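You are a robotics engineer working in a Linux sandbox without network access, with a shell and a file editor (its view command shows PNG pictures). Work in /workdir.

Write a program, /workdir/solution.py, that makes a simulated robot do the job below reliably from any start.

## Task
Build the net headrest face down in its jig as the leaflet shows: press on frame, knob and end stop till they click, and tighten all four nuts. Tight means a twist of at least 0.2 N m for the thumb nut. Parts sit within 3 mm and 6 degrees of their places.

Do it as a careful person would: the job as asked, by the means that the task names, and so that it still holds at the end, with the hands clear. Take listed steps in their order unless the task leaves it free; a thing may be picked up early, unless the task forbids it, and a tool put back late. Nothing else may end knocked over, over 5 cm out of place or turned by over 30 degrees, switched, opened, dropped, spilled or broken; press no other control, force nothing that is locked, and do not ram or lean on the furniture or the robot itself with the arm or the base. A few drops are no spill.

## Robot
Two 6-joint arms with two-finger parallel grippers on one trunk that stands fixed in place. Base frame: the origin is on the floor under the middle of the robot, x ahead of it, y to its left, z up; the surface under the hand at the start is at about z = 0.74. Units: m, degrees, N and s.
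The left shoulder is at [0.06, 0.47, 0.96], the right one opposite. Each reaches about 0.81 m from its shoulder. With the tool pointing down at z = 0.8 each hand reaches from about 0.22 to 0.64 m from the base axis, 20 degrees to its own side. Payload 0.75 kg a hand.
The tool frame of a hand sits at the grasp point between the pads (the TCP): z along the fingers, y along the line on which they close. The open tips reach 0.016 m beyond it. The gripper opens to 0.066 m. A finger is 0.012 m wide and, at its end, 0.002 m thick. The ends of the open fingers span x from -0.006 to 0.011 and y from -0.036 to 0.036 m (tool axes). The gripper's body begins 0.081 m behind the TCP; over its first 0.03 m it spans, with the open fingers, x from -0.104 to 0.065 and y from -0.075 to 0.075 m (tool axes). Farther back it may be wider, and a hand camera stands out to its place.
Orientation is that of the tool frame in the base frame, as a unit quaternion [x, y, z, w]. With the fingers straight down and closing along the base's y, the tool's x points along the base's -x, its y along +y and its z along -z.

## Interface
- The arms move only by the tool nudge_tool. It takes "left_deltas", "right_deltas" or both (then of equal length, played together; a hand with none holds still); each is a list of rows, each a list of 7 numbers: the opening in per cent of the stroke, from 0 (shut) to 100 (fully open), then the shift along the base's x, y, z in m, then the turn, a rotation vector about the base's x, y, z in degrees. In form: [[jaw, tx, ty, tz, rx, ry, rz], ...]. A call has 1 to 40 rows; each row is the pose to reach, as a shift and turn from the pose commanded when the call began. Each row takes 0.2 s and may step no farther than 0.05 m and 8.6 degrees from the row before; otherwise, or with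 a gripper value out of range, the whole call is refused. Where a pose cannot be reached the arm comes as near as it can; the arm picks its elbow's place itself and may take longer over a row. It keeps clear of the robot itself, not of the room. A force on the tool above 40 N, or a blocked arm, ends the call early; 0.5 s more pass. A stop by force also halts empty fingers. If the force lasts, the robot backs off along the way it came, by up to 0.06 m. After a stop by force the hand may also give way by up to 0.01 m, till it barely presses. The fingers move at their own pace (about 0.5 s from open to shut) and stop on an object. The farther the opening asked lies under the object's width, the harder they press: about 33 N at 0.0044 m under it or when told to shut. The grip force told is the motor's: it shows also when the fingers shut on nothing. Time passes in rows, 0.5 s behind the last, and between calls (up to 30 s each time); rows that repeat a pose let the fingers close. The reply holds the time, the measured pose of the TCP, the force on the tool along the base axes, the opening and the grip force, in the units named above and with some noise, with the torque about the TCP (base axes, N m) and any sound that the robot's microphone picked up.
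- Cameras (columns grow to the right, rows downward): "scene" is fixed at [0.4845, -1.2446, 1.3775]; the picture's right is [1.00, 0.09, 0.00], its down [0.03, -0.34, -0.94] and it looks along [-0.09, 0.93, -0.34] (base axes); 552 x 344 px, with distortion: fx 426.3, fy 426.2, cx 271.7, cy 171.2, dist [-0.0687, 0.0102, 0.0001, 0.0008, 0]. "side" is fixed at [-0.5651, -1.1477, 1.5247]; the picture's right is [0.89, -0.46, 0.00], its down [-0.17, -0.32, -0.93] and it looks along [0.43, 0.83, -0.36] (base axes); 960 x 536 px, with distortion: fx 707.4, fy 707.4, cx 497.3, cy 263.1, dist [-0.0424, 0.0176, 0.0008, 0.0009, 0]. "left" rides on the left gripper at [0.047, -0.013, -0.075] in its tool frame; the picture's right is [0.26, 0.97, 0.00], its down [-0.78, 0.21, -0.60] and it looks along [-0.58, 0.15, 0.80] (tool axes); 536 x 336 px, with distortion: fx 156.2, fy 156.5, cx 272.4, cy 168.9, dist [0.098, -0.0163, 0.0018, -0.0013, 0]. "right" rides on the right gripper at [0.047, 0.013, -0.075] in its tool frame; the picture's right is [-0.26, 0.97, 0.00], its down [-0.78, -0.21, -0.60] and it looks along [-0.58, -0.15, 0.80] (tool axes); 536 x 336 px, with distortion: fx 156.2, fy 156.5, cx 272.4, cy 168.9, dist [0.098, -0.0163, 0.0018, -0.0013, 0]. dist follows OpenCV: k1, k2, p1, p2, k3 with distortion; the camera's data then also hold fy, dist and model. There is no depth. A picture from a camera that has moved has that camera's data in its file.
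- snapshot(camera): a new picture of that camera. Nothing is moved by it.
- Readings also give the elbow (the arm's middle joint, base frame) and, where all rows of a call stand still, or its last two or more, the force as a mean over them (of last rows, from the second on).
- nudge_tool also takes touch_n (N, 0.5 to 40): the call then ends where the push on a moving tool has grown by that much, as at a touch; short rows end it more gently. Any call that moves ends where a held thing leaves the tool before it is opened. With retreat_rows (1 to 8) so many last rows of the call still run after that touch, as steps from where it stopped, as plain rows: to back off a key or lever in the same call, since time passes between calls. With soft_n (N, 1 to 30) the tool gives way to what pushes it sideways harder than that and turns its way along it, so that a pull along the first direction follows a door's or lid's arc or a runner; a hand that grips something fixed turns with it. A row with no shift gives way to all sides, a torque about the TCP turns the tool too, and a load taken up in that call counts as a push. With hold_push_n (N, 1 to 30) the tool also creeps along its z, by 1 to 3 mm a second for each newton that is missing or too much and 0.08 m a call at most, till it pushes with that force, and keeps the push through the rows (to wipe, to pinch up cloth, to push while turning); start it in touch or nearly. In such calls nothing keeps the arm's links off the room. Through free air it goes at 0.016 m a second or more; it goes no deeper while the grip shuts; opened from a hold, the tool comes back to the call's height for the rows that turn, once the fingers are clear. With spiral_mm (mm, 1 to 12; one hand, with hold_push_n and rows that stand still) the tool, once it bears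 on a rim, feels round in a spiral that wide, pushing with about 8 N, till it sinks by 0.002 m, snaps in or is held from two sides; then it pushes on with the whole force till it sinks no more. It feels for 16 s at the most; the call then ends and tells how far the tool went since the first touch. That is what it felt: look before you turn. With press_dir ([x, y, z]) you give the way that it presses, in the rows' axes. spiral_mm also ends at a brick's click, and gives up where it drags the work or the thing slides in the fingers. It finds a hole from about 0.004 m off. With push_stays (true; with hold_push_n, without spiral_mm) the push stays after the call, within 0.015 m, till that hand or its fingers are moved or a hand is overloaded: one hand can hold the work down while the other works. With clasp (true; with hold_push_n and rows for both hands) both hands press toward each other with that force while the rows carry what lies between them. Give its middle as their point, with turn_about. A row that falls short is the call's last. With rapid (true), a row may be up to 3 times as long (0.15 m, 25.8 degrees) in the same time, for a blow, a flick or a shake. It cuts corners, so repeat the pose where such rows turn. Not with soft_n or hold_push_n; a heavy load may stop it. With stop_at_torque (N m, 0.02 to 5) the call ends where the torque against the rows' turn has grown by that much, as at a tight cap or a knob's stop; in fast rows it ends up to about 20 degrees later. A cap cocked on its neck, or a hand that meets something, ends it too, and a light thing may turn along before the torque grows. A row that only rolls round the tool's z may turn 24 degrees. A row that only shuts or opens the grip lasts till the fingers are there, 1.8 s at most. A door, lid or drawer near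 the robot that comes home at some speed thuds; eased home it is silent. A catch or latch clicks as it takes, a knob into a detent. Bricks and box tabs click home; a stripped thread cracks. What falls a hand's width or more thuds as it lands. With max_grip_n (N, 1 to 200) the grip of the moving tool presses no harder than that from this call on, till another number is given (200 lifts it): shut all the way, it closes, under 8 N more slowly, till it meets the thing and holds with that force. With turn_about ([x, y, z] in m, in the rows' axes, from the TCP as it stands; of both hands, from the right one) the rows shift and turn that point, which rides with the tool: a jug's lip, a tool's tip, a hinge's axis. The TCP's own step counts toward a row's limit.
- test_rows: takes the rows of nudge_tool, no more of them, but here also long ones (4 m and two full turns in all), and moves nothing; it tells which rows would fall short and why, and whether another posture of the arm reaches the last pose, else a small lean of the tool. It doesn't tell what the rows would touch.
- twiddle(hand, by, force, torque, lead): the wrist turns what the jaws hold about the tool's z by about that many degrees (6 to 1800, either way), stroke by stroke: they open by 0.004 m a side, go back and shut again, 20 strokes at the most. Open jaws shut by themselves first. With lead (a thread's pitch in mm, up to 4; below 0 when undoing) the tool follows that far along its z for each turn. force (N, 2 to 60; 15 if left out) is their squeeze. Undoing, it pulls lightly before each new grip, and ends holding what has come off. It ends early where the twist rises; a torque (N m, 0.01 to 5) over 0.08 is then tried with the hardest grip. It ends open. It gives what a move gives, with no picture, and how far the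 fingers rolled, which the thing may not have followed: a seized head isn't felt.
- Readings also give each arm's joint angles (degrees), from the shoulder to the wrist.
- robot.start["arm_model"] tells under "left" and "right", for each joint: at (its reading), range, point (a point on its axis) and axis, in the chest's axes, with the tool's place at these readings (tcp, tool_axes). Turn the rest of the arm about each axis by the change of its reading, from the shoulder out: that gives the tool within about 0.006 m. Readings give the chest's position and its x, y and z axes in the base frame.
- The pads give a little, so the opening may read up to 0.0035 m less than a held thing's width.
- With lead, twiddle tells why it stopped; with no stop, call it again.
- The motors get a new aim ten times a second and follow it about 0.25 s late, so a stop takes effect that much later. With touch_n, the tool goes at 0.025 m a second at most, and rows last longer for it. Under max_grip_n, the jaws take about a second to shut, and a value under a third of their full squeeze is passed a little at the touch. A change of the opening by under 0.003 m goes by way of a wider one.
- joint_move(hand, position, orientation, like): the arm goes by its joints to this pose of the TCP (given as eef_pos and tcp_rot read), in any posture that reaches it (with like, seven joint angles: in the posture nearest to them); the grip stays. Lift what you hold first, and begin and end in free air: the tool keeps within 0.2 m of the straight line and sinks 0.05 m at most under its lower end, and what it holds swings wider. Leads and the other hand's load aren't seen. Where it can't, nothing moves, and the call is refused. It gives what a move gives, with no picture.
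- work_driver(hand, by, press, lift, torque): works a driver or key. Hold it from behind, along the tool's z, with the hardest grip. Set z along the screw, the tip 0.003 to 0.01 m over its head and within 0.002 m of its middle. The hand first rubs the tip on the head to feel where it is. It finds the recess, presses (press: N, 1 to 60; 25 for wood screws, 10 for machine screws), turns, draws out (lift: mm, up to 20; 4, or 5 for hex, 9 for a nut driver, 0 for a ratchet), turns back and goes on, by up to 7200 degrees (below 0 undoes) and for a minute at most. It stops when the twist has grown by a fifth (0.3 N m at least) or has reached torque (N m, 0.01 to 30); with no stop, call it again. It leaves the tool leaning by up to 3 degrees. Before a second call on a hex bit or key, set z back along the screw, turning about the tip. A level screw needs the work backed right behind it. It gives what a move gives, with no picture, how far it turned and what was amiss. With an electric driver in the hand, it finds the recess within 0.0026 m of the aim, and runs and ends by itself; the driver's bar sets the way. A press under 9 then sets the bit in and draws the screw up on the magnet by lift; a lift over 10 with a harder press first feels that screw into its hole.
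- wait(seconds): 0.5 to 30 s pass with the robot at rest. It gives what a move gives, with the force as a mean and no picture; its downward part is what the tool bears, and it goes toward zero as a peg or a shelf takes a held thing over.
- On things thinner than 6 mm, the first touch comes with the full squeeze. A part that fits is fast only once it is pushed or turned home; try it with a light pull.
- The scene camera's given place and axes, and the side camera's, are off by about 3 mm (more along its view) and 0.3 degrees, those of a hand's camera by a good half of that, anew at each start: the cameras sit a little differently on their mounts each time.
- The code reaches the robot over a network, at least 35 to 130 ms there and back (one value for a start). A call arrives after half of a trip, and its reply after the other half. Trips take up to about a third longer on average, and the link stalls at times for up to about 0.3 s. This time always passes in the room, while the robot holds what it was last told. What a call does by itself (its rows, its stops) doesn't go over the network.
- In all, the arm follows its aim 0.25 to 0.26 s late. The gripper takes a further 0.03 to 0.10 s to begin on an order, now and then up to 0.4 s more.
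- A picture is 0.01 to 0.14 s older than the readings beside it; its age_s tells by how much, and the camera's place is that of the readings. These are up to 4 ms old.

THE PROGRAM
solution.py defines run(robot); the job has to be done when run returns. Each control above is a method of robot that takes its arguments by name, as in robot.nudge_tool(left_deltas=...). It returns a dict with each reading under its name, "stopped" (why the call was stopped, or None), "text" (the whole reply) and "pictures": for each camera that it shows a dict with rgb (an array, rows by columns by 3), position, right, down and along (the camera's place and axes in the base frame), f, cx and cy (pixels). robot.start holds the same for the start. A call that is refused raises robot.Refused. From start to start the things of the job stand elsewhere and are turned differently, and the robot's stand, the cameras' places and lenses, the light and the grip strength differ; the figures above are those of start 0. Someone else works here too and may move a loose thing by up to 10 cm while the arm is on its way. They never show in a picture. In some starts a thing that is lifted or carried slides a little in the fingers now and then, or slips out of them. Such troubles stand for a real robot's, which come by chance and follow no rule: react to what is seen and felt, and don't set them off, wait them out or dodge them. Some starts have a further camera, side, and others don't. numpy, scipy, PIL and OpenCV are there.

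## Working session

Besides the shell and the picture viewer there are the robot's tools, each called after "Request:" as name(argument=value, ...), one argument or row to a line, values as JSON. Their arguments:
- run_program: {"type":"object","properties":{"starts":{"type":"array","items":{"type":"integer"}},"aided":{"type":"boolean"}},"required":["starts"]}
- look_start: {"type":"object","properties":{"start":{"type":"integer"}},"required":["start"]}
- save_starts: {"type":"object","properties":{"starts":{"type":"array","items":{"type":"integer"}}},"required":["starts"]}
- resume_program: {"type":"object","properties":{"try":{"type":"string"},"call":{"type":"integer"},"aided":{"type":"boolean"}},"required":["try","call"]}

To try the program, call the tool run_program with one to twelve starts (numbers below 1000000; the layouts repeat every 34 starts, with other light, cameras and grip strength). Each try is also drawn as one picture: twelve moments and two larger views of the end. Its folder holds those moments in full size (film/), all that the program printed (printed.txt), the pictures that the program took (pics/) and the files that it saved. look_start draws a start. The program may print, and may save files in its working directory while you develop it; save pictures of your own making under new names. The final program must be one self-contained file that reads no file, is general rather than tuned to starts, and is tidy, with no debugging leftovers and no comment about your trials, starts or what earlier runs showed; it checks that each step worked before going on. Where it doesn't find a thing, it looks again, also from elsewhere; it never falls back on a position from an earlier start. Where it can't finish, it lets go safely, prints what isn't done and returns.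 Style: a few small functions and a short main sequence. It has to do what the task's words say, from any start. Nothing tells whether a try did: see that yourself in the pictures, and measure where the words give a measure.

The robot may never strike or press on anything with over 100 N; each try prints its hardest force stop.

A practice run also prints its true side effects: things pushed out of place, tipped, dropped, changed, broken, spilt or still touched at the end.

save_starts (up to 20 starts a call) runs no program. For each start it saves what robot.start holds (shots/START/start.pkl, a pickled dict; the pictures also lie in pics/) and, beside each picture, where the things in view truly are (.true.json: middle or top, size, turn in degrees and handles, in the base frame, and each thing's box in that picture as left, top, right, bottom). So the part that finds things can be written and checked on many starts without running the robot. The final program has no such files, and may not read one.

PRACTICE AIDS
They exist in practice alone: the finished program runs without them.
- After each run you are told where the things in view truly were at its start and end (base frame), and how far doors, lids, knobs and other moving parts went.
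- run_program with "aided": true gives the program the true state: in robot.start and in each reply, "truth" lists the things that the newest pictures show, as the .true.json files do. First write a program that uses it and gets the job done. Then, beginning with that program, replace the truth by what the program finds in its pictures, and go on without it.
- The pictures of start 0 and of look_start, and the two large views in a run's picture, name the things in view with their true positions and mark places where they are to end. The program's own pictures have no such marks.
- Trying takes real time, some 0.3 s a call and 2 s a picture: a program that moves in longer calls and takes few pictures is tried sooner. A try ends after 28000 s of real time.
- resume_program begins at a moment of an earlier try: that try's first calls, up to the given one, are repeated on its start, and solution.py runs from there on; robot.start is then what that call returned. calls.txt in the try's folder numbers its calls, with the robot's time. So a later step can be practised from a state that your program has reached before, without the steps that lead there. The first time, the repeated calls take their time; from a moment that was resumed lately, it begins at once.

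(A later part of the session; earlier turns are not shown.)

```bash
mkdir -p /workdir/dev; cd /workdir/dev; cat > geo.py <<'E'
import numpy as np, cv2, pickle, json
from scipy.spatial.transform import Rotation as Rot
np.set_printoptions(precision=4,suppress=True,linewidth=200)
def K(p): return np.array([[p['f'],0,p['cx']],[0,p.get('fy',p['f']),p['cy']],[0,0,1.]])
def camR(p):
    R=np.array([p['right'],p['down'],p['along']],float).T
    u,_,v=np.linalg.svd(R); return u@v
def ray(p,uv):
    uv=np.array(uv,float).reshape(-1,1,2)
    n=cv2.undistortPointsIter(uv,K(p),np.array(p['dist'],float),None,None,(3,50,1e-9)).reshape(-1,2)
    d=np.c_[n,np.ones(len(n))]@camR(p).T
    return d/np.linalg.norm(d,axis=1)[:,None]
def proj(p,X):
    X=(np.array(X,float).reshape(-1,3)-p['position'])@camR(p)
    return cv2.projectPoints(X,np.zeros(3),np.zeros(3),K(p),np.array(p['dist'],float))[0].reshape(-1,2)
def onz(p,uv,z):
    d=ray(p,uv); o=np.array(p['position'])
    return o+d*((z-o[2])/d[:,2])[:,None]
def tri(obs):
    A=np.zeros((3,3));b=np.zeros(3)
    for p,uv in obs:
        d=ray(p,uv)[0];M=np.eye(3)-np.outer(d,d);A+=M;b+=M@np.array(p['position'])
    return np.linalg.solve(A,b)
def start(s): return pickle.load(open(f'/workdir/shots/{s}/start.pkl','rb'))
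E
python3 - <<'E'
from geo import *
P=start(0)['pictures']
for a,b in [((413,142),(728,198)),((458,183),(856,245)),((407,250),(805,358)),((372,205),(675,292))]:
    print(tri([(P['scene'],a),(P['side'],b)]))
for uv in [(611,358),(700,384),(740,362),(650,325)]:
    print(onz(P['side'],uv,0.745))
ims=[]
for s in range(12):
    ims.append(start(s)['pictures']['scene']['rgb']); 
    print(s,{c:(p['rgb'].shape,p['f'],p['dist'].round(3).tolist()) for c,p in start(s)['pictures'].items() if c!='left'}, start(s)['pictures']['scene']['position'])
ims=[cv2.resize(i,(552,344)) for i in ims]
cv2.imwrite('m.png',np.vstack([np.hstack(ims[i:i+3]) for i in range(0,12,3)])[...,::-1])
E
```

```text
[0.8376 0.1988 0.9865]
[ 0.8753 -0.1739  0.9738]
[ 0.7655 -0.1661  0.7327]
[0.7242 0.2447 0.7188]
[[ 0.3197 -0.0036  0.745 ]]
[[ 0.4201 -0.1853  0.745 ]]
[[ 0.5671 -0.1543  0.745 ]]
[[0.5074 0.0907 0.745 ]]
0 {'scene': ((344, 552, 3), 426.3, [-0.069, 0.01, 0.0, 0.001, 0.0]), 'right': ((336, 536, 3), 156.2, [0.098, -0.016, 0.002, -0.001, 0.0]), 'side': ((536, 960, 3), 707.4, [-0.042, 0.018, 0.001, 0.001, 0.0])} [ 0.4845 -1.2446  1.3775]
1 {'scene': ((344, 552, 3), 420.1, [-0.069, 0.01, 0.0, 0.001, 0.0]), 'right': ((336, 536, 3), 156.2, [0.098, -0.016, 0.002, -0.001, 0.0]), 'side': ((536, 960, 3), 451.0, [-0.042, 0.018, 0.001, 0.001, 0.0])} [-0.6531 -1.3949  2.0401]
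2 {'scene': ((344, 552, 3), 391.0, [-0.069, 0.01, 0.0, 0.001, 0.0]), 'right': ((336, 536, 3), 156.2, [0.098, -0.016, 0.002, -0.001, 0.0]), 'side': ((536, 960, 3), 707.4, [-0.042, 0.018, 0.001, 0.001, 0.0])} [ 0.1305 -1.2634  1.458 ]
3 {'scene': ((344, 552, 3), 354.7, [-0.069, 0.01, 0.0, 0.001, 0.0]), 'right': ((336, 536, 3), 156.2, [0.098, -0.016, 0.002, -0.001, 0.0]), 'side': ((536, 960, 3), 707.4, [-0.042, 0.018, 0.001, 0.001, 0.0])} [-0.7921  3.5427  1.5135]
4 {'scene': ((344, 552, 3), 211.2, [-0.069, 0.01, 0.0, 0.001, 0.0]), 'right': ((336, 536, 3), 156.2, [0.098, -0.016, 0.002, -0.001, 0.0]), 'side': ((536, 960, 3), 613.2, [-0.042, 0.018, 0.001, 0.001, 0.0])} [-0.2794 -0.3641  2.3059]
5 {'scene': ((344, 552, 3), 329.0, [-0.069, 0.01, 0.0, 0.001, 0.0]), 'right': ((336, 536, 3), 156.2, [0.098, -0.016, 0.002, -0.001, 0.0]), 'side': ((536, 960, 3), 587.7, [-0.042, 0.018, 0.001, 0.001, 0.0])} [-0.3399 -0.851   1.4294]
6 {'scene': ((344, 552, 3), 307.0, [-0.069, 0.01, 0.0, 0.001, 0.0]), 'right': ((336, 536, 3), 156.2, [0.098, -0.016, 0.002, -0.001, 0.0]), 'side': ((536, 960, 3), 485.7, [-0.042, 0.018, 0.001, 0.001, 0.0])} [ 0.704  -0.7532  1.3751]
7 {'scene': ((344, 552, 3), 223.2, [-0.069, 0.01, 0.0, 0.001, 0.0]), 'right': ((336, 536, 3), 156.2, [0.098, -0.016, 0.002, -0.001, 0.0]), 'side': ((536, 960, 3), 474.3, [-0.042, 0.018, 0.001, 0.001, 0.0])} [-0.3088 -0.556   2.2988]
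8 {'scene': ((344, 552, 3), 265.5, [-0.069, 0.01, 0.0, 0.001, 0.0]), 'right': ((336, 536, 3), 156.2, [0.098, -0.016, 0.002, -0.001, 0.0]), 'side': ((536, 960, 3), 653.7, [-0.042, 0.018, 0.001, 0.001, 0.0])} [ 0.3248 -0.8548  1.4263]
9 {'scene': ((344, 552, 3), 440.1, [-0.069, 0.01, 0.0, 0.001, 0.0]), 'right': ((336, 536, 3), 156.2, [0.098, -0.016, 0.002, -0.001, 0.0]), 'side': ((536, 960, 3), 576.8, [-0.042, 0.018, 0.001, 0.001, 0.0])} [-0.506  -1.4231  1.8088]
10 {'scene': ((344, 552, 3), 428.9, [-0.069, 0.01, 0.0, 0.001, 0.0]), 'right': ((336, 536, 3), 156.2, [0.098, -0.016, 0.002, -0.001, 0.0]), 'side': ((536, 960, 3), 618.8, [-0.042, 0.018, 0.001, 0.001, 0.0])} [-0.0634 -1.252   1.4301]
11 {'scene': ((344, 552, 3), 440.1, [-0.069, 0.01, 0.0, 0.001, 0.0]), 'right': ((336, 536, 3), 156.2, [0.098, -0.016, 0.002, -0.001, 0.0]), 'side': ((536, 960, 3), 452.4, [-0.042, 0.018, 0.001, 0.001, 0.0])} [-0.1661 -1.5024  1.6842]
```

View /workdir/dev/m.png

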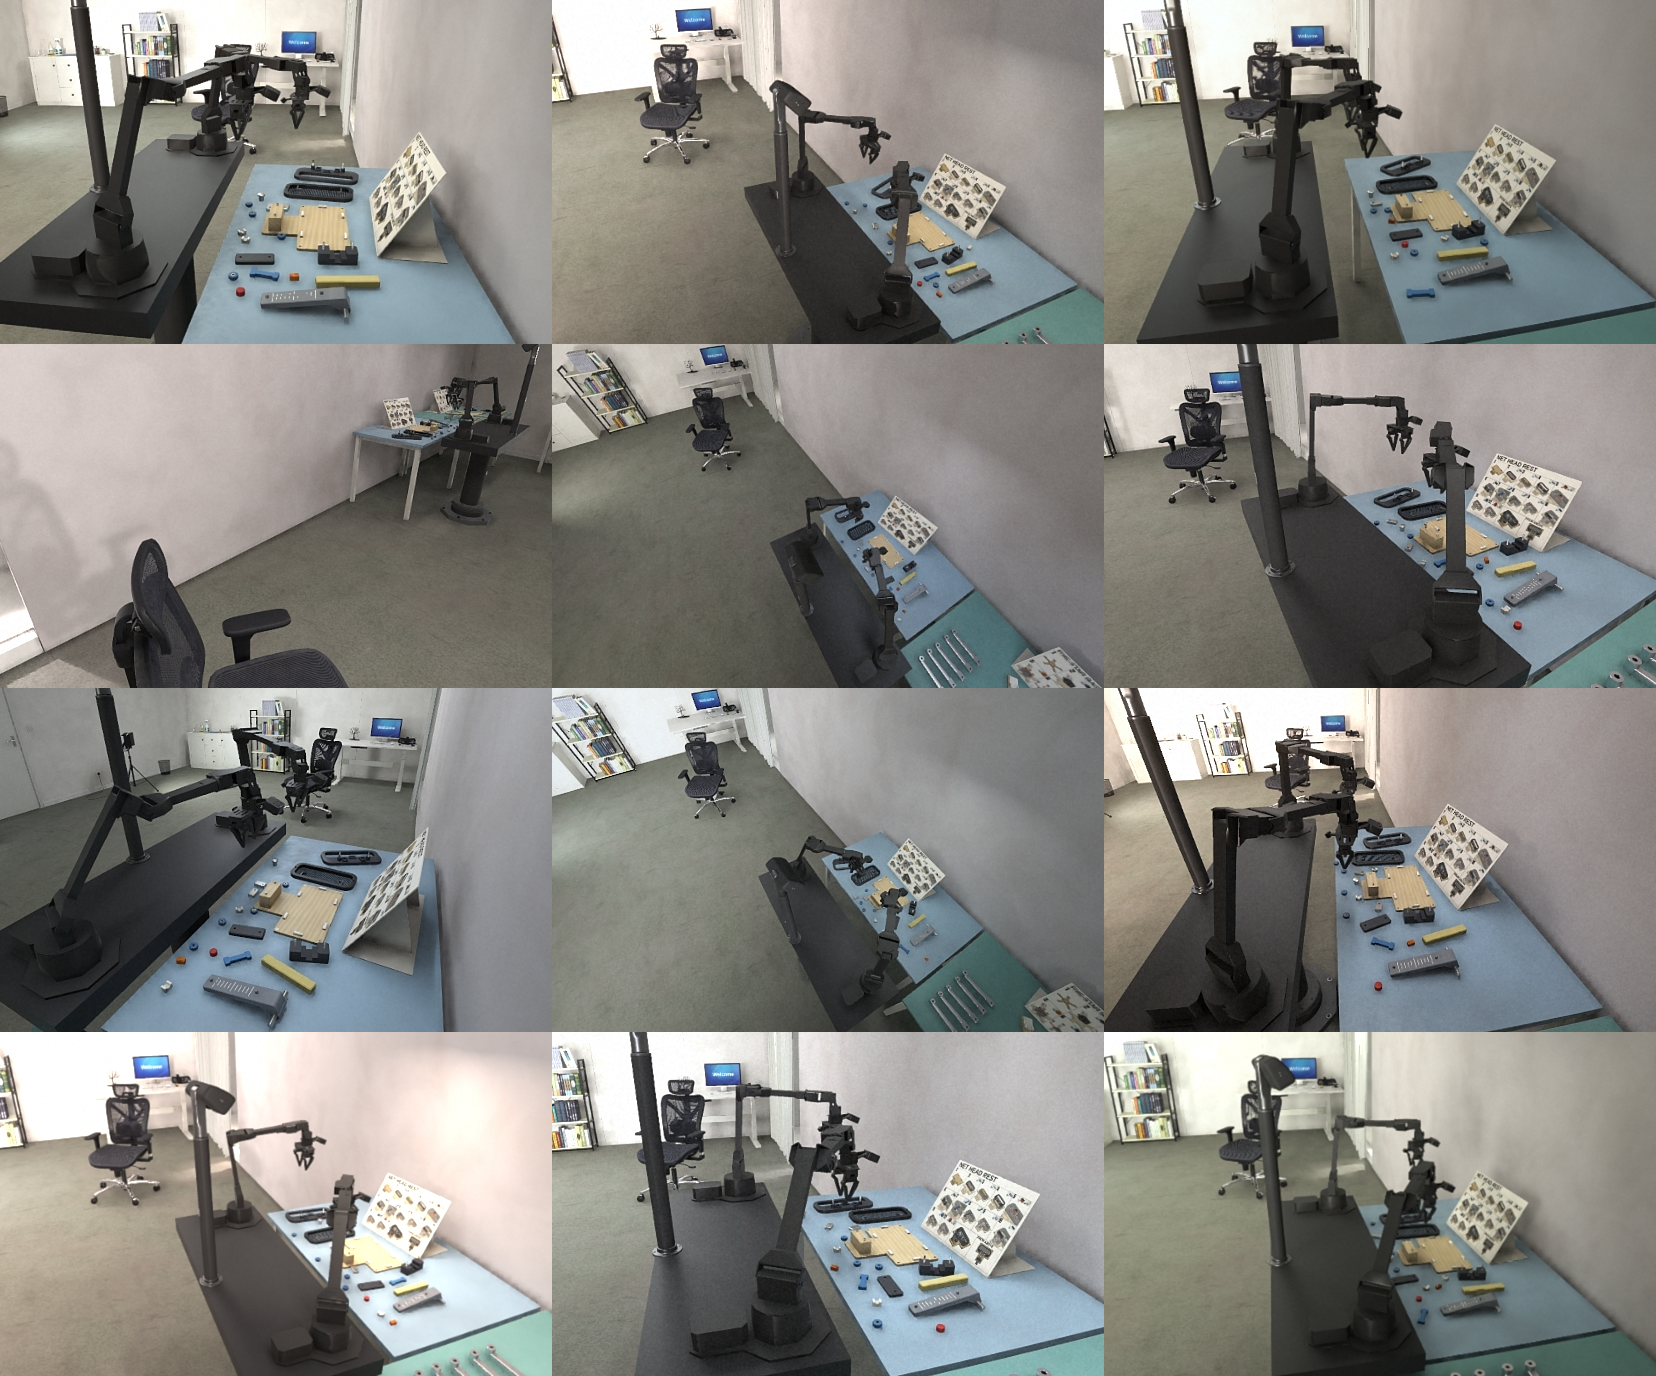

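```bash
cd /workdir/dev; cat > xlib.py <<'E'
import numpy as np, pickle, time, os
from scipy.spatial.transform import Rotation as Rot
np.set_printoptions(precision=4,suppress=True,linewidth=200)
DOWN=np.diag([-1.,1,-1])
def Rz(a): return Rot.from_euler('z',a,degrees=True).as_matrix()
def Ry(a): return Rot.from_euler('y',a,degrees=True).as_matrix()
def Rx(a): return Rot.from_euler('x',a,degrees=True).as_matrix()
def ori(yaw=0,pitch=0): return Rz(yaw)@Ry(-pitch)@DOWN
LOG=[]
def log(kind,r,**k):
    LOG.append(dict(kind=kind,r=r,**k))
def save(name='log.pkl'): pickle.dump(LOG,open(name,'wb'))
class Arm:
    def __init__(s,robot,h):
        s.robot=robot;s.h=h;s.r=robot.start
        s.p=s.pos();s.R=s.rot();s.jaw=100
    def pos(s): return np.array(s.r[s.h+'_eef_pos'])
    def rot(s): return Rot.from_quat(s.r[s.h+'_tcp_rot']).as_matrix()
    def go(s,p=None,R=None,jaw=None,step=0.04,hold=0,**kw):
        p=s.p if p is None else np.array(p,float); R=s.R if R is None else R
        if jaw is not None: s.jaw=jaw
        d=p-s.p; rv=Rot.from_matrix(R@s.R.T).as_rotvec(degrees=True)
        n=int(max(1,np.ceil(np.linalg.norm(d)/step),np.ceil(np.linalg.norm(rv)/8)))
        rows=[[s.jaw,*(d*min(i,n)/n),*(rv*min(i,n)/n)] for i in range(1,n+1+hold)]
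        rows=[[float(x) for x in r] for r in rows]
        s.r=s.robot.nudge_tool(**{s.h+'_deltas':rows},**kw)
        s.p=p;s.R=R
        log('go',s.r,h=s.h,p=p,R=R,jaw=s.jaw)
        if s.r['stopped']: print('STOP',s.r['stopped'])
        return s.r
    def snap(s,cam=None):
        r=s.robot.snapshot(camera=cam or s.h); log('snap',r,h=s.h); return r
E
cat > x1.py <<'E'
def run(robot):
    print(os.getcwd(),os.listdir('.'))
    print([a for a in dir(robot) if not a.startswith('_')])
    log('start',robot.start)
    A=Arm(robot,'right');L=Arm(robot,'left')
    t=time.time()
    r=A.go([0.5,-0.05,1.0],ori(5,45)); print(time.time()-t, r['text'], list(r['pictures']), list(r))
    t=time.time()
    r=A.snap(); print(time.time()-t, r['text'], list(r['pictures']), list(r))
    o=np.array([0.752,0.025,0.74]); up=np.array([0.105,0.01,0.24]); side=np.array([-0.1,1,0]); n=np.array([-0.91,-0.09,0.4])
    for v,ys in ((0.8,(0.16,0.08,0,-0.08,-0.16)),(0.55,(-0.16,-0.08,0,0.08,0.16)),(0.28,(0.16,0.08,0,-0.08,-0.16))):
        for y in ys:
            if y>0.04: continue
            r=A.go(o+up*v+side*y+n*0.04,ori(5,45)); print(A.p,A.pos(),r['right_joint angles'])
            if 'right' not in r['pictures']: A.snap()
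    A.go([0.4,-0.3,1.0],ori(0,0))
    L.go([0.55,0.15,1.0],ori(5,45))
    for v,ys in ((0.8,(0.16,0.08,0)),(0.55,(0,0.08,0.16)),(0.28,(0.16,0.08,0))):
        for y in ys:
            r=L.go(o+up*v+side*y+n*0.04,ori(5,45)); print(L.p,L.pos(),r['left_joint angles'])
            if 'left' not in r['pictures']: L.snap()
    L.go([0.4,0.3,1.0],ori(0,0))
    save()
E
cat xlib.py x1.py > ../solution.py
```

```text
(no output)
```

Request:
run_program(
  starts=[0],
  aided=true,
)

```text
start 0: the program ran to its end; ended at 31 s after 41 calls; force stops 0; side effects: none; picture: runs/004_start0/film.png
truly, at the start (base frame, m): net panel middle [0.517, 0.246, 0.751], turned 175.0 degrees; neck cushion middle [0.587, -0.334, 0.751], turned 6.0 degrees; tilt pawl middle [0.453, -0.32, 0.747], turned -170.0 degrees; collar saddle middle [0.567, -0.22, 0.77], turned -177.0 degrees; lift pawl middle [0.375, -0.315, 0.746], turned -100.0 degrees; headrest post middle [0.483, -0.425, 0.752], turned -90.0 degrees; collar cover middle [0.34, -0.241, 0.746], turned 6.0 degrees; pivot liner middle [0.299, -0.144, 0.748], turned 83.0 degrees; pivot clamp middle [0.401, 0.102, 0.747], turned -97.0 degrees; pivot liner middle [0.28, -0.098, 0.748], turned -54.0 degrees; pivot clamp middle [0.349, 0.095, 0.746], turned -94.0 degrees; headrest frame middle [0.55, 0.426, 0.769], turned 170.0 degrees; coat knob middle [0.309, 0.165, 0.754], turned 44.0 degrees; end stop middle [0.325, -0.395, 0.747], turned 102.0 degrees; thumb nut middle [0.272, 0.11, 0.747], turned 143.0 degrees; thumb nut middle [0.404, -0.111, 0.747], turned 82.0 degrees
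truly, at the end (base frame, m): net panel middle [0.517, 0.246, 0.751], turned 175.0 degrees; neck cushion middle [0.587, -0.334, 0.751], turned 6.0 degrees; tilt pawl middle [0.453, -0.32, 0.747], turned -170.0 degrees; collar saddle middle [0.567, -0.22, 0.77], turned -177.0 degrees; lift pawl middle [0.375, -0.315, 0.746], turned -100.0 degrees; headrest post middle [0.483, -0.425, 0.752], turned -90.0 degrees; collar cover middle [0.34, -0.241, 0.746], turned 6.0 degrees; pivot liner middle [0.299, -0.144, 0.748], turned 83.0 degrees; pivot clamp middle [0.401, 0.102, 0.747], turned -97.0 degrees; pivot liner middle [0.28, -0.098, 0.748], turned -54.0 degrees; pivot clamp middle [0.349, 0.095, 0.746], turned -94.0 degrees; headrest frame middle [0.55, 0.426, 0.769], turned 170.0 degrees; coat knob middle [0.309, 0.165, 0.754], turned 44.0 degrees; end stop middle [0.325, -0.395, 0.747], turned 102.0 degrees; thumb nut middle [0.272, 0.11, 0.747], turned 143.0 degrees; thumb nut middle [0.404, -0.111, 0.747], turned 82.0 degrees
st_torque: [-0.13, 0.14, -0.12]
right_width: 0.0659
right_grasp_force: 0.1
right_joint angles: [53.5, 31.1, 0.0, 66.4, -38.9, 56.1, 63.0]
right_elbow: [0.183, -0.3041, 1.1861]
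right joints allow a turn about the tool's z of: [110.0, -230.0]
chest position: [0.0002, 0.0001, 0.9599]
chest axes: [[1.0, 0.0, 0.0], [0.0, 1.0, 0.0], [0.0, 0.0, 1.0]] [] ['stopped', 'text', 'clock', 'left_eef_pos', 'left_tcp_rot', 'left_ft_force', 'left_wrist_torque', 'left_width', 'left_grasp_force', 'left_joint angles', 'left_elbow', 'right_eef_pos', 'right_tcp_rot', 'right_ft_force', 'right_wrist_torque', 'right_width', 'right_grasp_force', 'right_joint angles', 'right_elbow', "right joints allow a turn about the tool's z of", 'chest position', 'chest axes', 'truth', 'pictures']
0.5764405727386475 taken ['right'] ['stopped', 'text', 'taken', 'truth', 'pictures']
[0.7996 0.0294 0.948 ] [ 0.5952 -0.0281  0.9806] [47.3, 61.7, 0.0, 14.2, -29.7, 70.5, 43.3]
[ 0.8076 -0.0506  0.948 ] [ 0.6013 -0.1073  0.9632] [41.0, 40.4, 0.0, 57.3, -31.9, 50.1, 48.9]
[ 0.8156 -0.1306  0.948 ] [ 0.6115 -0.1864  0.9691] [33.3, 30.8, 0.0, 73.3, -30.4, 40.3, 45.0]
[ 0.7893 -0.1331  0.888 ] [ 0.5834 -0.19    0.9118] [34.7, 30.0, 0.0, 86.4, -41.5, 30.9, 59.4]
[ 0.7813 -0.0531  0.888 ] [ 0.5735 -0.11    0.922 ] [42.7, 36.6, 0.0, 72.9, -40.9, 39.8, 61.5]
[0.7733 0.0269 0.888 ] [ 0.5646 -0.0298  0.9199] [49.4, 49.0, 0.0, 50.5, -38.0, 51.9, 59.8]
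[0.745  0.0242 0.8232] [ 0.5372 -0.0322  0.8574] [51.5, 48.8, 0.0, 63.4, -46.6, 43.9, 73.8]
[ 0.753  -0.0558  0.8232] [ 0.5443 -0.1137  0.8452] [44.9, 39.7, 0.0, 83.2, -54.4, 33.3, 79.9]
[ 0.761  -0.1358  0.8232] [ 0.5535 -0.1938  0.8483] [36.6, 32.3, 0.0, 96.8, -62.4, 24.2, 83.8]
[0.7836 0.1894 0.948 ] [0.7045 0.1783 0.9589] [31.1, 63.8, 0.0, 14.3, -27.2, 65.8, 38.9]
[0.7916 0.1094 0.948 ] [0.7043 0.1775 0.9596] [31.2, 64.3, 0.0, 13.3, -27.2, 66.3, 38.8]
[0.7996 0.0294 0.948 ] [0.7034 0.1759 0.9591] [31.4, 64.4, 0.0, 13.1, -27.2, 66.4, 38.8]
[0.7733 0.0269 0.888 ] [0.6722 0.1745 0.8802] [33.1, 53.0, 0.0, 50.1, -36.7, 46.8, 55.9]
[0.7653 0.1069 0.888 ] [0.6662 0.2555 0.8867] [26.0, 41.6, 0.0, 70.7, -39.6, 35.1, 57.1]
[0.7573 0.1869 0.888 ] [0.6595 0.3353 0.8882] [17.8, 34.7, 0.0, 83.3, -39.5, 25.8, 53.0]
[0.729  0.1842 0.8232] [0.6336 0.3314 0.8434] [19.3, 35.4, 0.0, 93.2, -64.4, 18.9, 81.0]
[0.737  0.1042 0.8232] [0.6374 0.2511 0.8386] [27.8, 41.4, 0.0, 82.2, -55.9, 27.2, 76.6]
[0.745  0.0242 0.8232] [0.6462 0.1715 0.8358] [34.9, 50.9, 0.0, 64.0, -47.8, 37.6, 71.0]
```

```bash
cd /workdir; ls runs/004_start0 runs/004_start0/*/; head -c 3500 runs/004_start0/printed.txt; head -20 runs/004_start0/calls.txt | cut -c1-300; cd dev; python3 - <<'E'
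from geo import *
L=pickle.load(open('../runs/004_start0/log.pkl','rb'))
print(L[3]['r']['text'])
print(L[2]['r']['truth'].keys() if isinstance(L[2]['r']['truth'],dict) else L[2]['r']['truth'][:3])
for l in L:
    print(l['kind'],len(l['r']['truth']),sum(t['name']=='thumb nut' for t in l['r']['truth']),end='; ')
for s in range(34):
    d=json.load(open(f'../shots/{s}/pics/000_scene.true.json'))
    print(s,[t['centre'] for t in d['things'] if t['name']=='headrest post'],end='; ')
E
```

```text
runs/004_start0:
calls.txt
film
film.png
log.pkl
pics
printed.txt
solution.py

runs/004_start0/film/:
00_0s.png
01_6s.png
02_6s.png
03_12s.png
04_12s.png
05_18s.png
06_18s.png
07_23s.png
08_23s.png
09_31s.png
10_31s.png
11_31s.png

runs/004_start0/pics/:
000_left.json
000_left.png
000_right.json
000_right.png
000_scene.json
000_scene.png
000_side.json
000_side.png
002_right.json
002_right.png
004_right.json
004_right.png
006_right.json
006_right.png
009_right.json
009_right.png
011_right.json
011_right.png
013_right.json
013_right.png
015_right.json
015_right.png
017_right.json
017_right.png
020_right.json
020_right.png
022_right.json
022_right.png
027_left.json
027_left.png
029_left.json
029_left.png
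031_left.json
031_left.png
033_left.json
033_left.png
036_left.json
036_left.png
038_left.json
038_left.png
040_left.json
040_left.png
042_left.json
042_left.png
044_left.json
044_left.png
/workdir/runs/004_start0 ['.link', 'solution.py', 'printed.txt', 'pics']
['Refused', 'start']
1.1368129253387451 clock: 1.8
left_eef_pos: [0.4302, 0.2687, 1.0121]
left_tcp_rot: [0.002, 1.0, 0.003, -0.008]
left_ft_force: [0.4, 0.5, 0.3]
left_wrist_torque: [-0.03, 0.01, 0.02]
left_width: 0.0659
left_grasp_force: 0.3
left_joint angles: [28.5, 13.1, 0.0, 82.0, 0.1, 85.9, 28.3]
left_elbow: [0.171, 0.4101, 1.239]
right_eef_pos: [0.4992, -0.0524, 1.004]
right_tcp_rot: [-0.041, 0.925, 0.019, 0.378]
right_ft_force: [0.0, 0.9, 2.5]
right_wrist_torque: [-0.13, 0.14, -0.12]
right_width: 0.0659
right_grasp_force: 0.1
right_joint angles: [53.5, 31.1, 0.0, 66.4, -38.9, 56.1, 63.0]
right_elbow: [0.183, -0.3041, 1.1861]
right joints allow a turn about the tool's z of: [110.0, -230.0]
chest position: [0.0002, 0.0001, 0.9599]
chest axes: [[1.0, 0.0, 0.0], [0.0, 1.0, 0.0], [0.0, 0.0, 1.0]] [] ['stopped', 'text', 'clock', 'left_eef_pos', 'left_tcp_rot', 'left_ft_force', 'left_wrist_torque', 'left_width', 'left_grasp_force', 'left_joint angles', 'left_elbow', 'right_eef_pos', 'right_tcp_rot', 'right_ft_force', 'right_wrist_torque', 'right_width', 'right_grasp_force', 'right_joint angles', 'right_elbow', "right joints allow a turn about the tool's z of", 'chest position', 'chest axes', 'truth', 'pictures']
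0.5764405727386475 taken ['right'] ['stopped', 'text', 'taken', 'truth', 'pictures']
[0.7996 0.0294 0.948 ] [ 0.5952 -0.0281  0.9806] [47.3, 61.7, 0.0, 14.2, -29.7, 70.5, 43.3]
[ 0.8076 -0.0506  0.948 ] [ 0.6013 -0.1073  0.9632] [41.0, 40.4, 0.0, 57.3, -31.9, 50.1, 48.9]
[ 0.8156 -0.1306  0.948 ] [ 0.6115 -0.1864  0.9691] [33.3, 30.8, 0.0, 73.3, -30.4, 40.3, 45.0]
[ 0.7893 -0.1331  0.888 ] [ 0.5834 -0.19    0.9118] [34.7, 30.0, 0.0, 86.4, -41.5, 30.9, 59.4]
[ 0.7813 -0.0531  0.888 ] [ 0.5735 -0.11    0.922 ] [42.7, 36.6, 0.0, 72.9, -40.9, 39.8, 61.5]
[0.7733 0.0269 0.888 ] [ 0.5646 -0.0298  0.9199] [49.4, 49.0, 0.0, 50.5, -38.0, 51.9, 59.8]
[0.745  0.0242 0.8232] [ 0.5372 -0.0322  0.8574] [51.5, 48.8, 0.0, 63.4, -46.6, 43.9, 73.8]
[ 0.753  -0.0558  0.8232] [ 0.5443 -0.1137  0.8452] [44.9, 39.7, 0.0, 83.2, -54.4, 33.3, 79.9]
[ 0.761  -0.1358  0.8232] [ 0.5535 -0.1938  0.8483] [36.6, 32.3, 0.0, 96.8, -62.4, 24.2, 83.8]
[0.7836 0.1894 0.948 ] [0.7045 0.1783 0.9589] [31.1, 63.8, 0.0, 14.3, -27.2, 65.8, 38.9]
[0.7916 0.1094 0.948 ] [0.7043 0.1775 0.9596] [31.2, 64.3, 0.0, 13.3, -27.2, 66.3, 38.8]
[0.7996 0.0294 0.948 ] [0.7034 0.1759 0.9591] [31.4, 64.4, 0.0, 13.1, -27.2, 66.4, 38.8]
[0.7733 0.0269 0.888 ] [0.6722 0.1745 0.8802] [33.1, 53.0, 0.0, 50.1, -36.7, 46.8, 55.9]
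[0.7653 0.1069 0.888 ] [0.6662 0.2555 0.8867] [26.0, 41.6, 0.0, 70.7, -39.6, 35.1, 57.1]
[0.7573 0.1869 0.888 ] [0.6595 0.3353 0.8882] [17.8, 34.7, 0.0, 83.3, -39.5, 25.8, 53.0]
[0.729  0.1842 0.8232] [0.6336 0.3314 0.8434] [19.3, 35.4, 0.0, 93.2, -64.4, 18.9, 81.0]
[0.737  0.1042 0.8232] [0.6374 0.2511 0.8386] [27.8, 41.4, 0.0, 82.2, -55.9, 27.2, 76.6]
[0.745  0.0242 0.8232] [0.6462 0.1715 0.8358] [34.9, 50.9, 0.0, 64.0, -47.8, 37.6, 71.0]
1 1.8 s nudge_tool
2 1.9 s snapshot
3 3.2 s nudge_tool
4 3.3 s snapshot
5 4.6 s nudge_tool
6 4.7 s snapshot
7 5.8 s nudge_tool
8 5.9 s snapshot
9 6.9 s nudge_tool
10 7.0 s snapshot
11 8.2 s nudge_tool
12 8.2 s snapshot
13 9.4 s nudge_tool
14 9.5 s snapshot
15 10.5 s nudge_tool
16 10.6 s snapshot
17 11.8 s nudge_tool
18 11.8 s snapshot
19 13.0 s nudge_tool
20 13.1 s snapshot
clock: 3.2
left_eef_pos: [0.4302, 0.2687, 1.0121]
left_tcp_rot: [0.002, 1.0, 0.003, -0.008]
left_ft_force: [-1.2, 0.5, 0.3]
left_wrist_torque: [-0.07, 0.03, 0.01]
left_width: 0.0659
left_grasp_force: 0.1
left_joint angles: [28.5, 13.1, 0.0, 82.0, 0.1, 85.9, 28.3]
left_elbow: [0.171, 0.4101, 1.239]
right_eef_pos: [0.5952, -0.0281, 0.9806]
right_tcp_rot: [-0.044, 0.924, 0.019, 0.379]
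right_ft_force: [-0.5, -1.0, 0.4]
right_wrist_torque: [-0.04, 0.05, -0.07]
right_width: 0.0659
right_grasp_force: 0.1
right_joint angles: [47.3, 61.7, 0.0, 14.2, -29.7, 70.5, 43.3]
right_elbow: [0.258, -0.2552, 1.0501]
right hand out of reach, approached as far as the arm can: row 3 (row 3: the arm is stretched; short by 0.019 m and 0.0 degrees)
right joints allow a turn about the tool's z of: [130.0, -220.0]
chest position: [0.0002, 0.0001, 0.9599]
chest axes: [[1.0, 0.0, 0.0], [0.0, 1.0, 0.0], [0.0, 0.0, 1.0]]
[{'name': 'net panel', 'centre': [0.517, 0.246, 0.751], 'size': [0.26, 0.12, 0.023], 'yaw': 175.0, 'tilt': 0, 'foot_top_z': [0.74, 0.763]}, {'name': 'neck cushion', 'centre': [0.587, -0.334, 0.751], 'size': [0.16, 0.028, 0.022], 'yaw': 6.0, 'tilt': 0, 'foot_top_z': [0.74, 0.762]}, {'name': 'tilt pawl', 'centre': [0.453, -0.32, 0.747], 'size': [0.024, 0.014, 0.014], 'yaw': -170.0, 'tilt': 0, 'foot_top_z': [0.74, 0.754]}]
start 16 2; go 16 2; snap 16 2; go 16 2; snap 16 2; go 16 2; snap 16 2; go 16 2; snap 16 2; go 16 2; snap 16 2; go 16 2; snap 16 2; go 16 2; snap 16 2; go 16 2; snap 16 2; go 16 2; snap 16 2; go 16 2; snap 16 2; go 16 2; go 16 2; go 16 2; snap 16 2; go 16 2; snap 16 2; go 16 2; snap 16 2; go 16 2; snap 16 2; go 16 2; snap 16 2; go 16 2; snap 16 2; go 16 2; snap 16 2; go 16 2; snap 16 2; go 16 2; snap 16 2; go 16 2; 0 [[0.483, -0.425, 0.752]]; 1 [[0.483, -0.425, 0.752]]; 2 [[0.583, -0.425, 0.752]]; 3 [[0.583, -0.425, 0.752]]; 4 [[0.533, -0.275, 0.752]]; 5 [[0.483, -0.375, 0.752]]; 6 [[0.433, -0.325, 0.752]]; 7 [[0.583, -0.425, 0.752]]; 8 [[0.533, -0.375, 0.752]]; 9 [[0.533, -0.325, 0.752]]; 10 [[0.533, -0.375, 0.752]]; 11 [[0.433, -0.325, 0.752]]; 12 [[0.483, -0.325, 0.752]]; 13 [[0.533, -0.375, 0.752]]; 14 [[0.533, -0.375, 0.752]]; 15 [[0.483, -0.425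, 0.752]]; 16 [[0.433, -0.325, 0.752]]; 17 [[0.533, -0.375, 0.752]]; 18 [[0.533, -0.325, 0.752]]; 19 [[0.483, -0.375, 0.752]]; 20 [[0.533, -0.375, 0.752]]; 21 [[0.533, -0.375, 0.752]]; 22 [[0.533, -0.375, 0.752]]; 23 [[0.533, -0.375, 0.752]]; 24 [[0.433, -0.325, 0.752]]; 25 [[0.483, -0.425, 0.752]]; 26 [[0.433, -0.375, 0.752]]; 27 [[0.533, -0.475, 0.752]]; 28 [[0.483, -0.425, 0.752]]; 29 [[0.533, -0.375, 0.752]]; 30 [[0.533, -0.375, 0.752]]; 31 [[0.533, -0.575, 0.752]]; 32 [[0.533, -0.375, 0.752]]; 33 [[0.433, -0.375, 0.752]]; 
```

View /workdir/runs/004_start0/film.png

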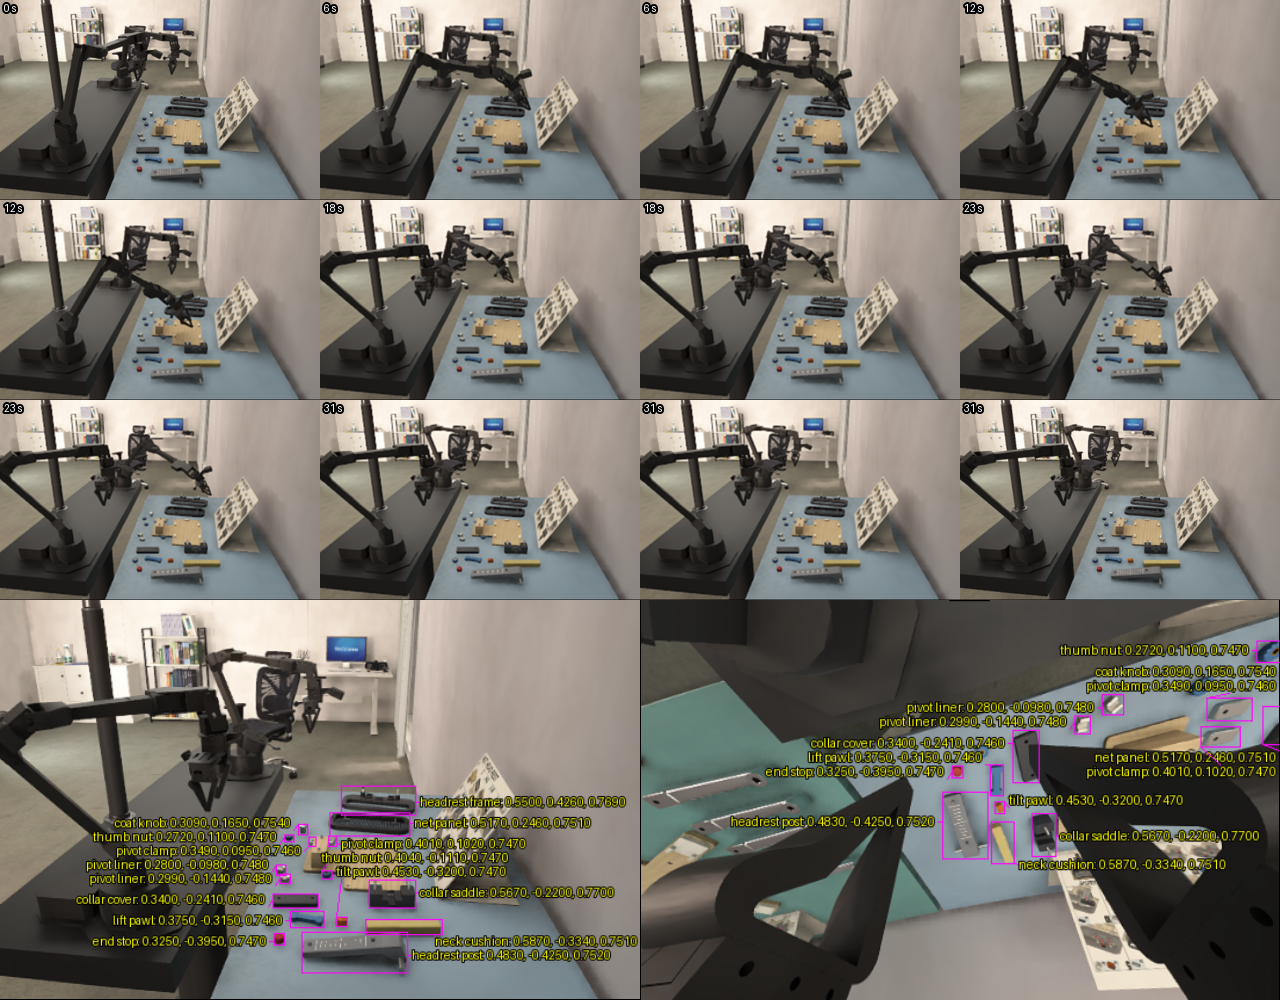

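```bash
cd /workdir/dev; python3 - <<'E'
from geo import *
def fk(m,q):
    R=np.eye(3);t=np.zeros(3);pts=[];ax=[]
    for a,p,d in zip(np.array(m['axis']),np.array(m['point']),np.radians(np.array(q)-m['at'])):
        pts.append(R@p+t);ax.append(R@a)
        Q=Rot.from_rotvec(a*d).as_matrix(); t=t+R@(p-Q@p); R=R@Q
    return R@m['tcp']+t,R@np.array(m['tool_axes']).T,np.array(pts),np.array(ax)
for s in (0,5):
  for h in ('left','right'):
    p,R,pts,ax=fk(start(s)['arm_model'][h],np.zeros(7)); print(h,p,R.ravel(),start(s)['chest position']); 
    if s==0: print(np.c_[pts,ax])
print([start(s)['chest position'][2] for s in range(34)])
ims=[]
xs=np.arange(0.95,0.15,-0.004);ys=np.arange(0.75,-0.75,-0.004)
X,Y=np.meshgrid(xs,ys,indexing='ij')
for s in range(34):
    p=start(s)['pictures']['side']
    uv=proj(p,np.c_[X.ravel(),Y.ravel(),np.full(X.size,0.745)]).reshape(*X.shape,2).astype('f4')
    im=cv2.remap(p['rgb'],uv,None,cv2.INTER_LINEAR).copy()
    for y in (0.47,-0.47): cv2.circle(im,(int((0.75-y)/0.004),int((0.95-0.06)/0.004)),int(0.6/0.004),(255,0,0),1)
    cv2.putText(im,str(s),(5,20),0,0.7,(255,255,0),2); ims.append(im)
ims.append(ims[0]*0)
cv2.imwrite('m.png',np.vstack([np.hstack(ims[i:i+5]) for i in range(0,35,5)])[...,::-1])
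E
```

```text
left [0.1195 0.47   0.7997] [ 1.      0.0008 -0.0009 -0.0008  1.     -0.      0.001   0.0001  1.    ] [0.0002, 0.0001, 0.9599]
[[ 0.06    0.47   -0.0481  0.      0.     -1.    ]
 [ 0.06    0.47    0.     -0.      1.      0.    ]
 [ 0.06    0.47    0.      0.      0.      0.    ]
 [ 0.1196  0.47    0.3    -0.      1.      0.    ]
 [ 0.1196  0.47    0.4999  0.0001  0.     -1.    ]
 [ 0.1196  0.47    0.6     0.      1.     -0.    ]
 [ 0.1196  0.47    0.7047  0.0001  0.     -1.    ]]
right [ 0.1194 -0.4701  0.7998] [ 1.     -0.0007 -0.0009  0.0007  1.      0.0001  0.0008 -0.      1.    ] [0.0002, 0.0001, 0.9599]
[[ 0.06   -0.47   -0.048   0.      0.      1.    ]
 [ 0.06   -0.47    0.     -0.      0.9999  0.    ]
 [ 0.06   -0.47    0.      0.      0.      0.    ]
 [ 0.1196 -0.47    0.3    -0.      0.9999  0.    ]
 [ 0.1195 -0.47    0.4999  0.      0.      1.    ]
 [ 0.1195 -0.47    0.6     0.0001  1.     -0.    ]
 [ 0.1195 -0.47    0.7048 -0.0001  0.0001  1.    ]]
left [0.1193 0.47   0.7997] [ 1.      0.0007 -0.0007 -0.0006  1.     -0.      0.0007 -0.      1.    ] [0.0, 0.0001, 0.9601]
right [ 0.1194 -0.47    0.7997] [ 1.     -0.0009 -0.001   0.0009  1.     -0.      0.0009  0.0001  1.    ] [0.0, 0.0001, 0.9601]
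[0.9599, 0.9599, 0.9597, 0.96, 0.96, 0.9601, 0.9599, 0.9599, 0.96, 0.9601, 0.9599, 0.96, 0.9599, 0.96, 0.96, 0.96, 0.96, 0.9599, 0.9602, 0.96, 0.9601, 0.9599, 0.96, 0.9601, 0.9599, 0.9599, 0.96, 0.9599, 0.9598, 0.9602, 0.9599, 0.9599, 0.9599, 0.9601]
```

View /workdir/dev/m.png

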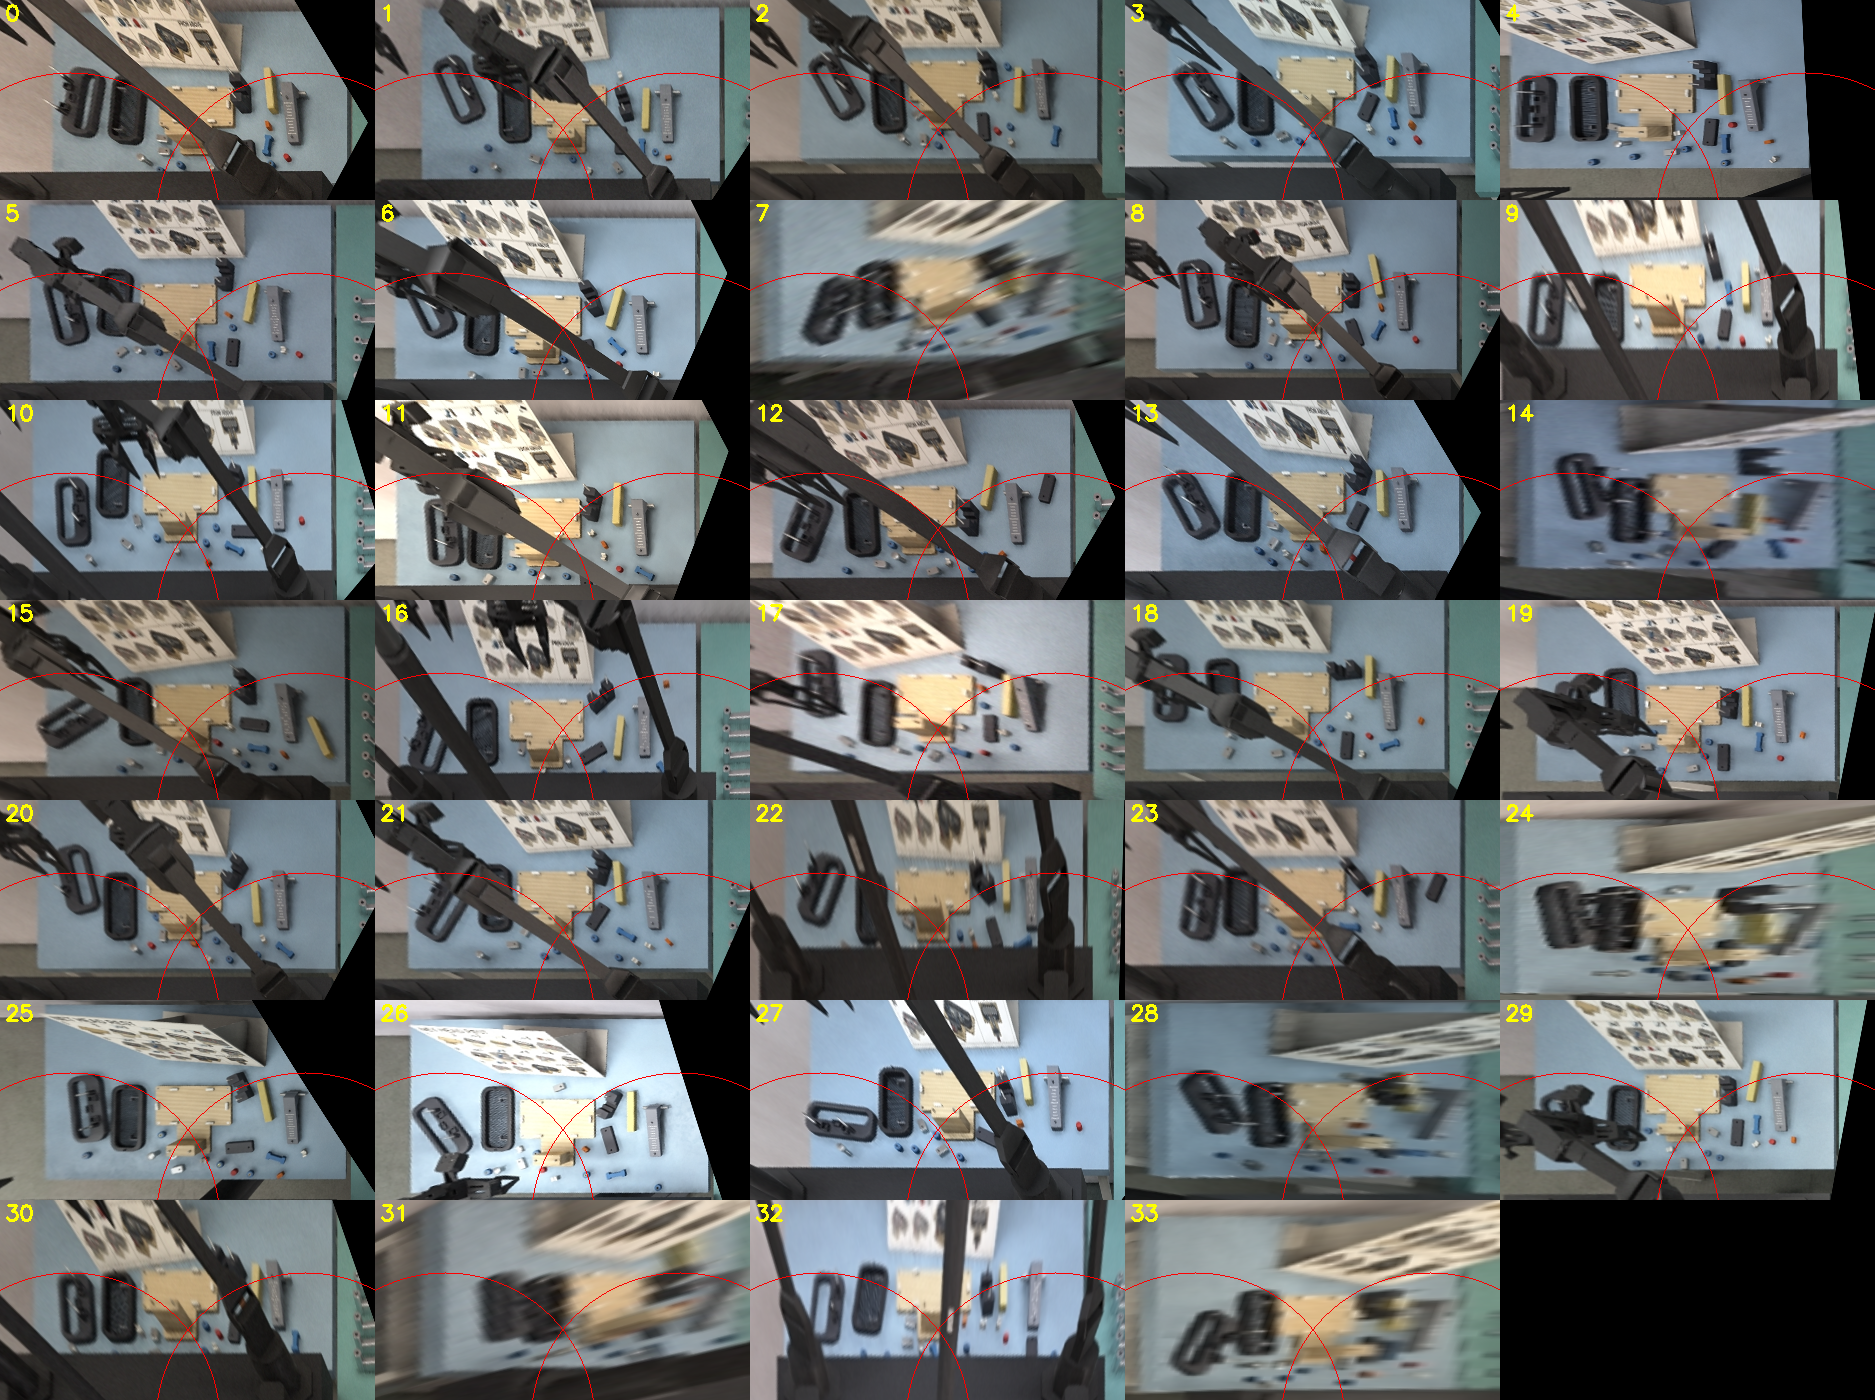

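```bash
cd /workdir/dev; cat >> xlib.py <<'E'
SIDE={'left':-1,'right':1}
def shoulder(h): return np.array([0.06,-0.47*SIDE[h],0.96])
def fk(h,q):
    s=SIDE[h]
    A=Rz(s*q[0])@Ry(q[1]); B=A@Ry(q[3]); C=B@Rz(s*q[4])@Ry(q[5])@Rz(s*q[6])
    return shoulder(h)+A@[0.05955,0,0.3]+B@[0,0,0.3]+C@[0,0,0.1998],C
def ik(h,p,R):
    s=SIDE[h]; w=np.array(p)-R[:,2]*0.1998-shoulder(h)
    a=np.degrees(np.arctan2(w[1],w[0])); r=np.hypot(w[0],w[1]); d=np.linalg.norm(w)
    l1=np.hypot(0.05955,0.3); off=np.degrees(np.arctan2(0.05955,0.3))
    c=(d*d-l1*l1-0.09)/(2*l1*0.3)
    if abs(c)>1: return None
    e=np.arccos(c)
    q2=np.degrees(np.arctan2(r,w[2])-np.arctan2(0.3*np.sin(e),l1+0.3*c))-off
    q4=np.degrees(e)+off
    W=(Rz(a)@Ry(q2+q4)).T@R
    q5,q6,q7=Rot.from_matrix(W).as_euler('ZYZ',degrees=True)
    return np.array([s*a,q2,0,q4,s*q5,q6,s*q7])
def ok(h,p,R):
    q=ik(h,p,R)
    return q is not None and q[1]<68 and q[3]>22 and 8<q[5]<122 and abs(q[6])<170 and abs(q[4])<170
E
python3 - <<'E'
from geo import *
P=start(16)['pictures']
cv2.imwrite('m.png',np.vstack([np.hstack([P['side']['rgb'],np.zeros((536,112,3),'u1')]),np.hstack([P['left']['rgb'],P['right']['rgb']])])[...,::-1])
E
```

```text
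(no output)
```

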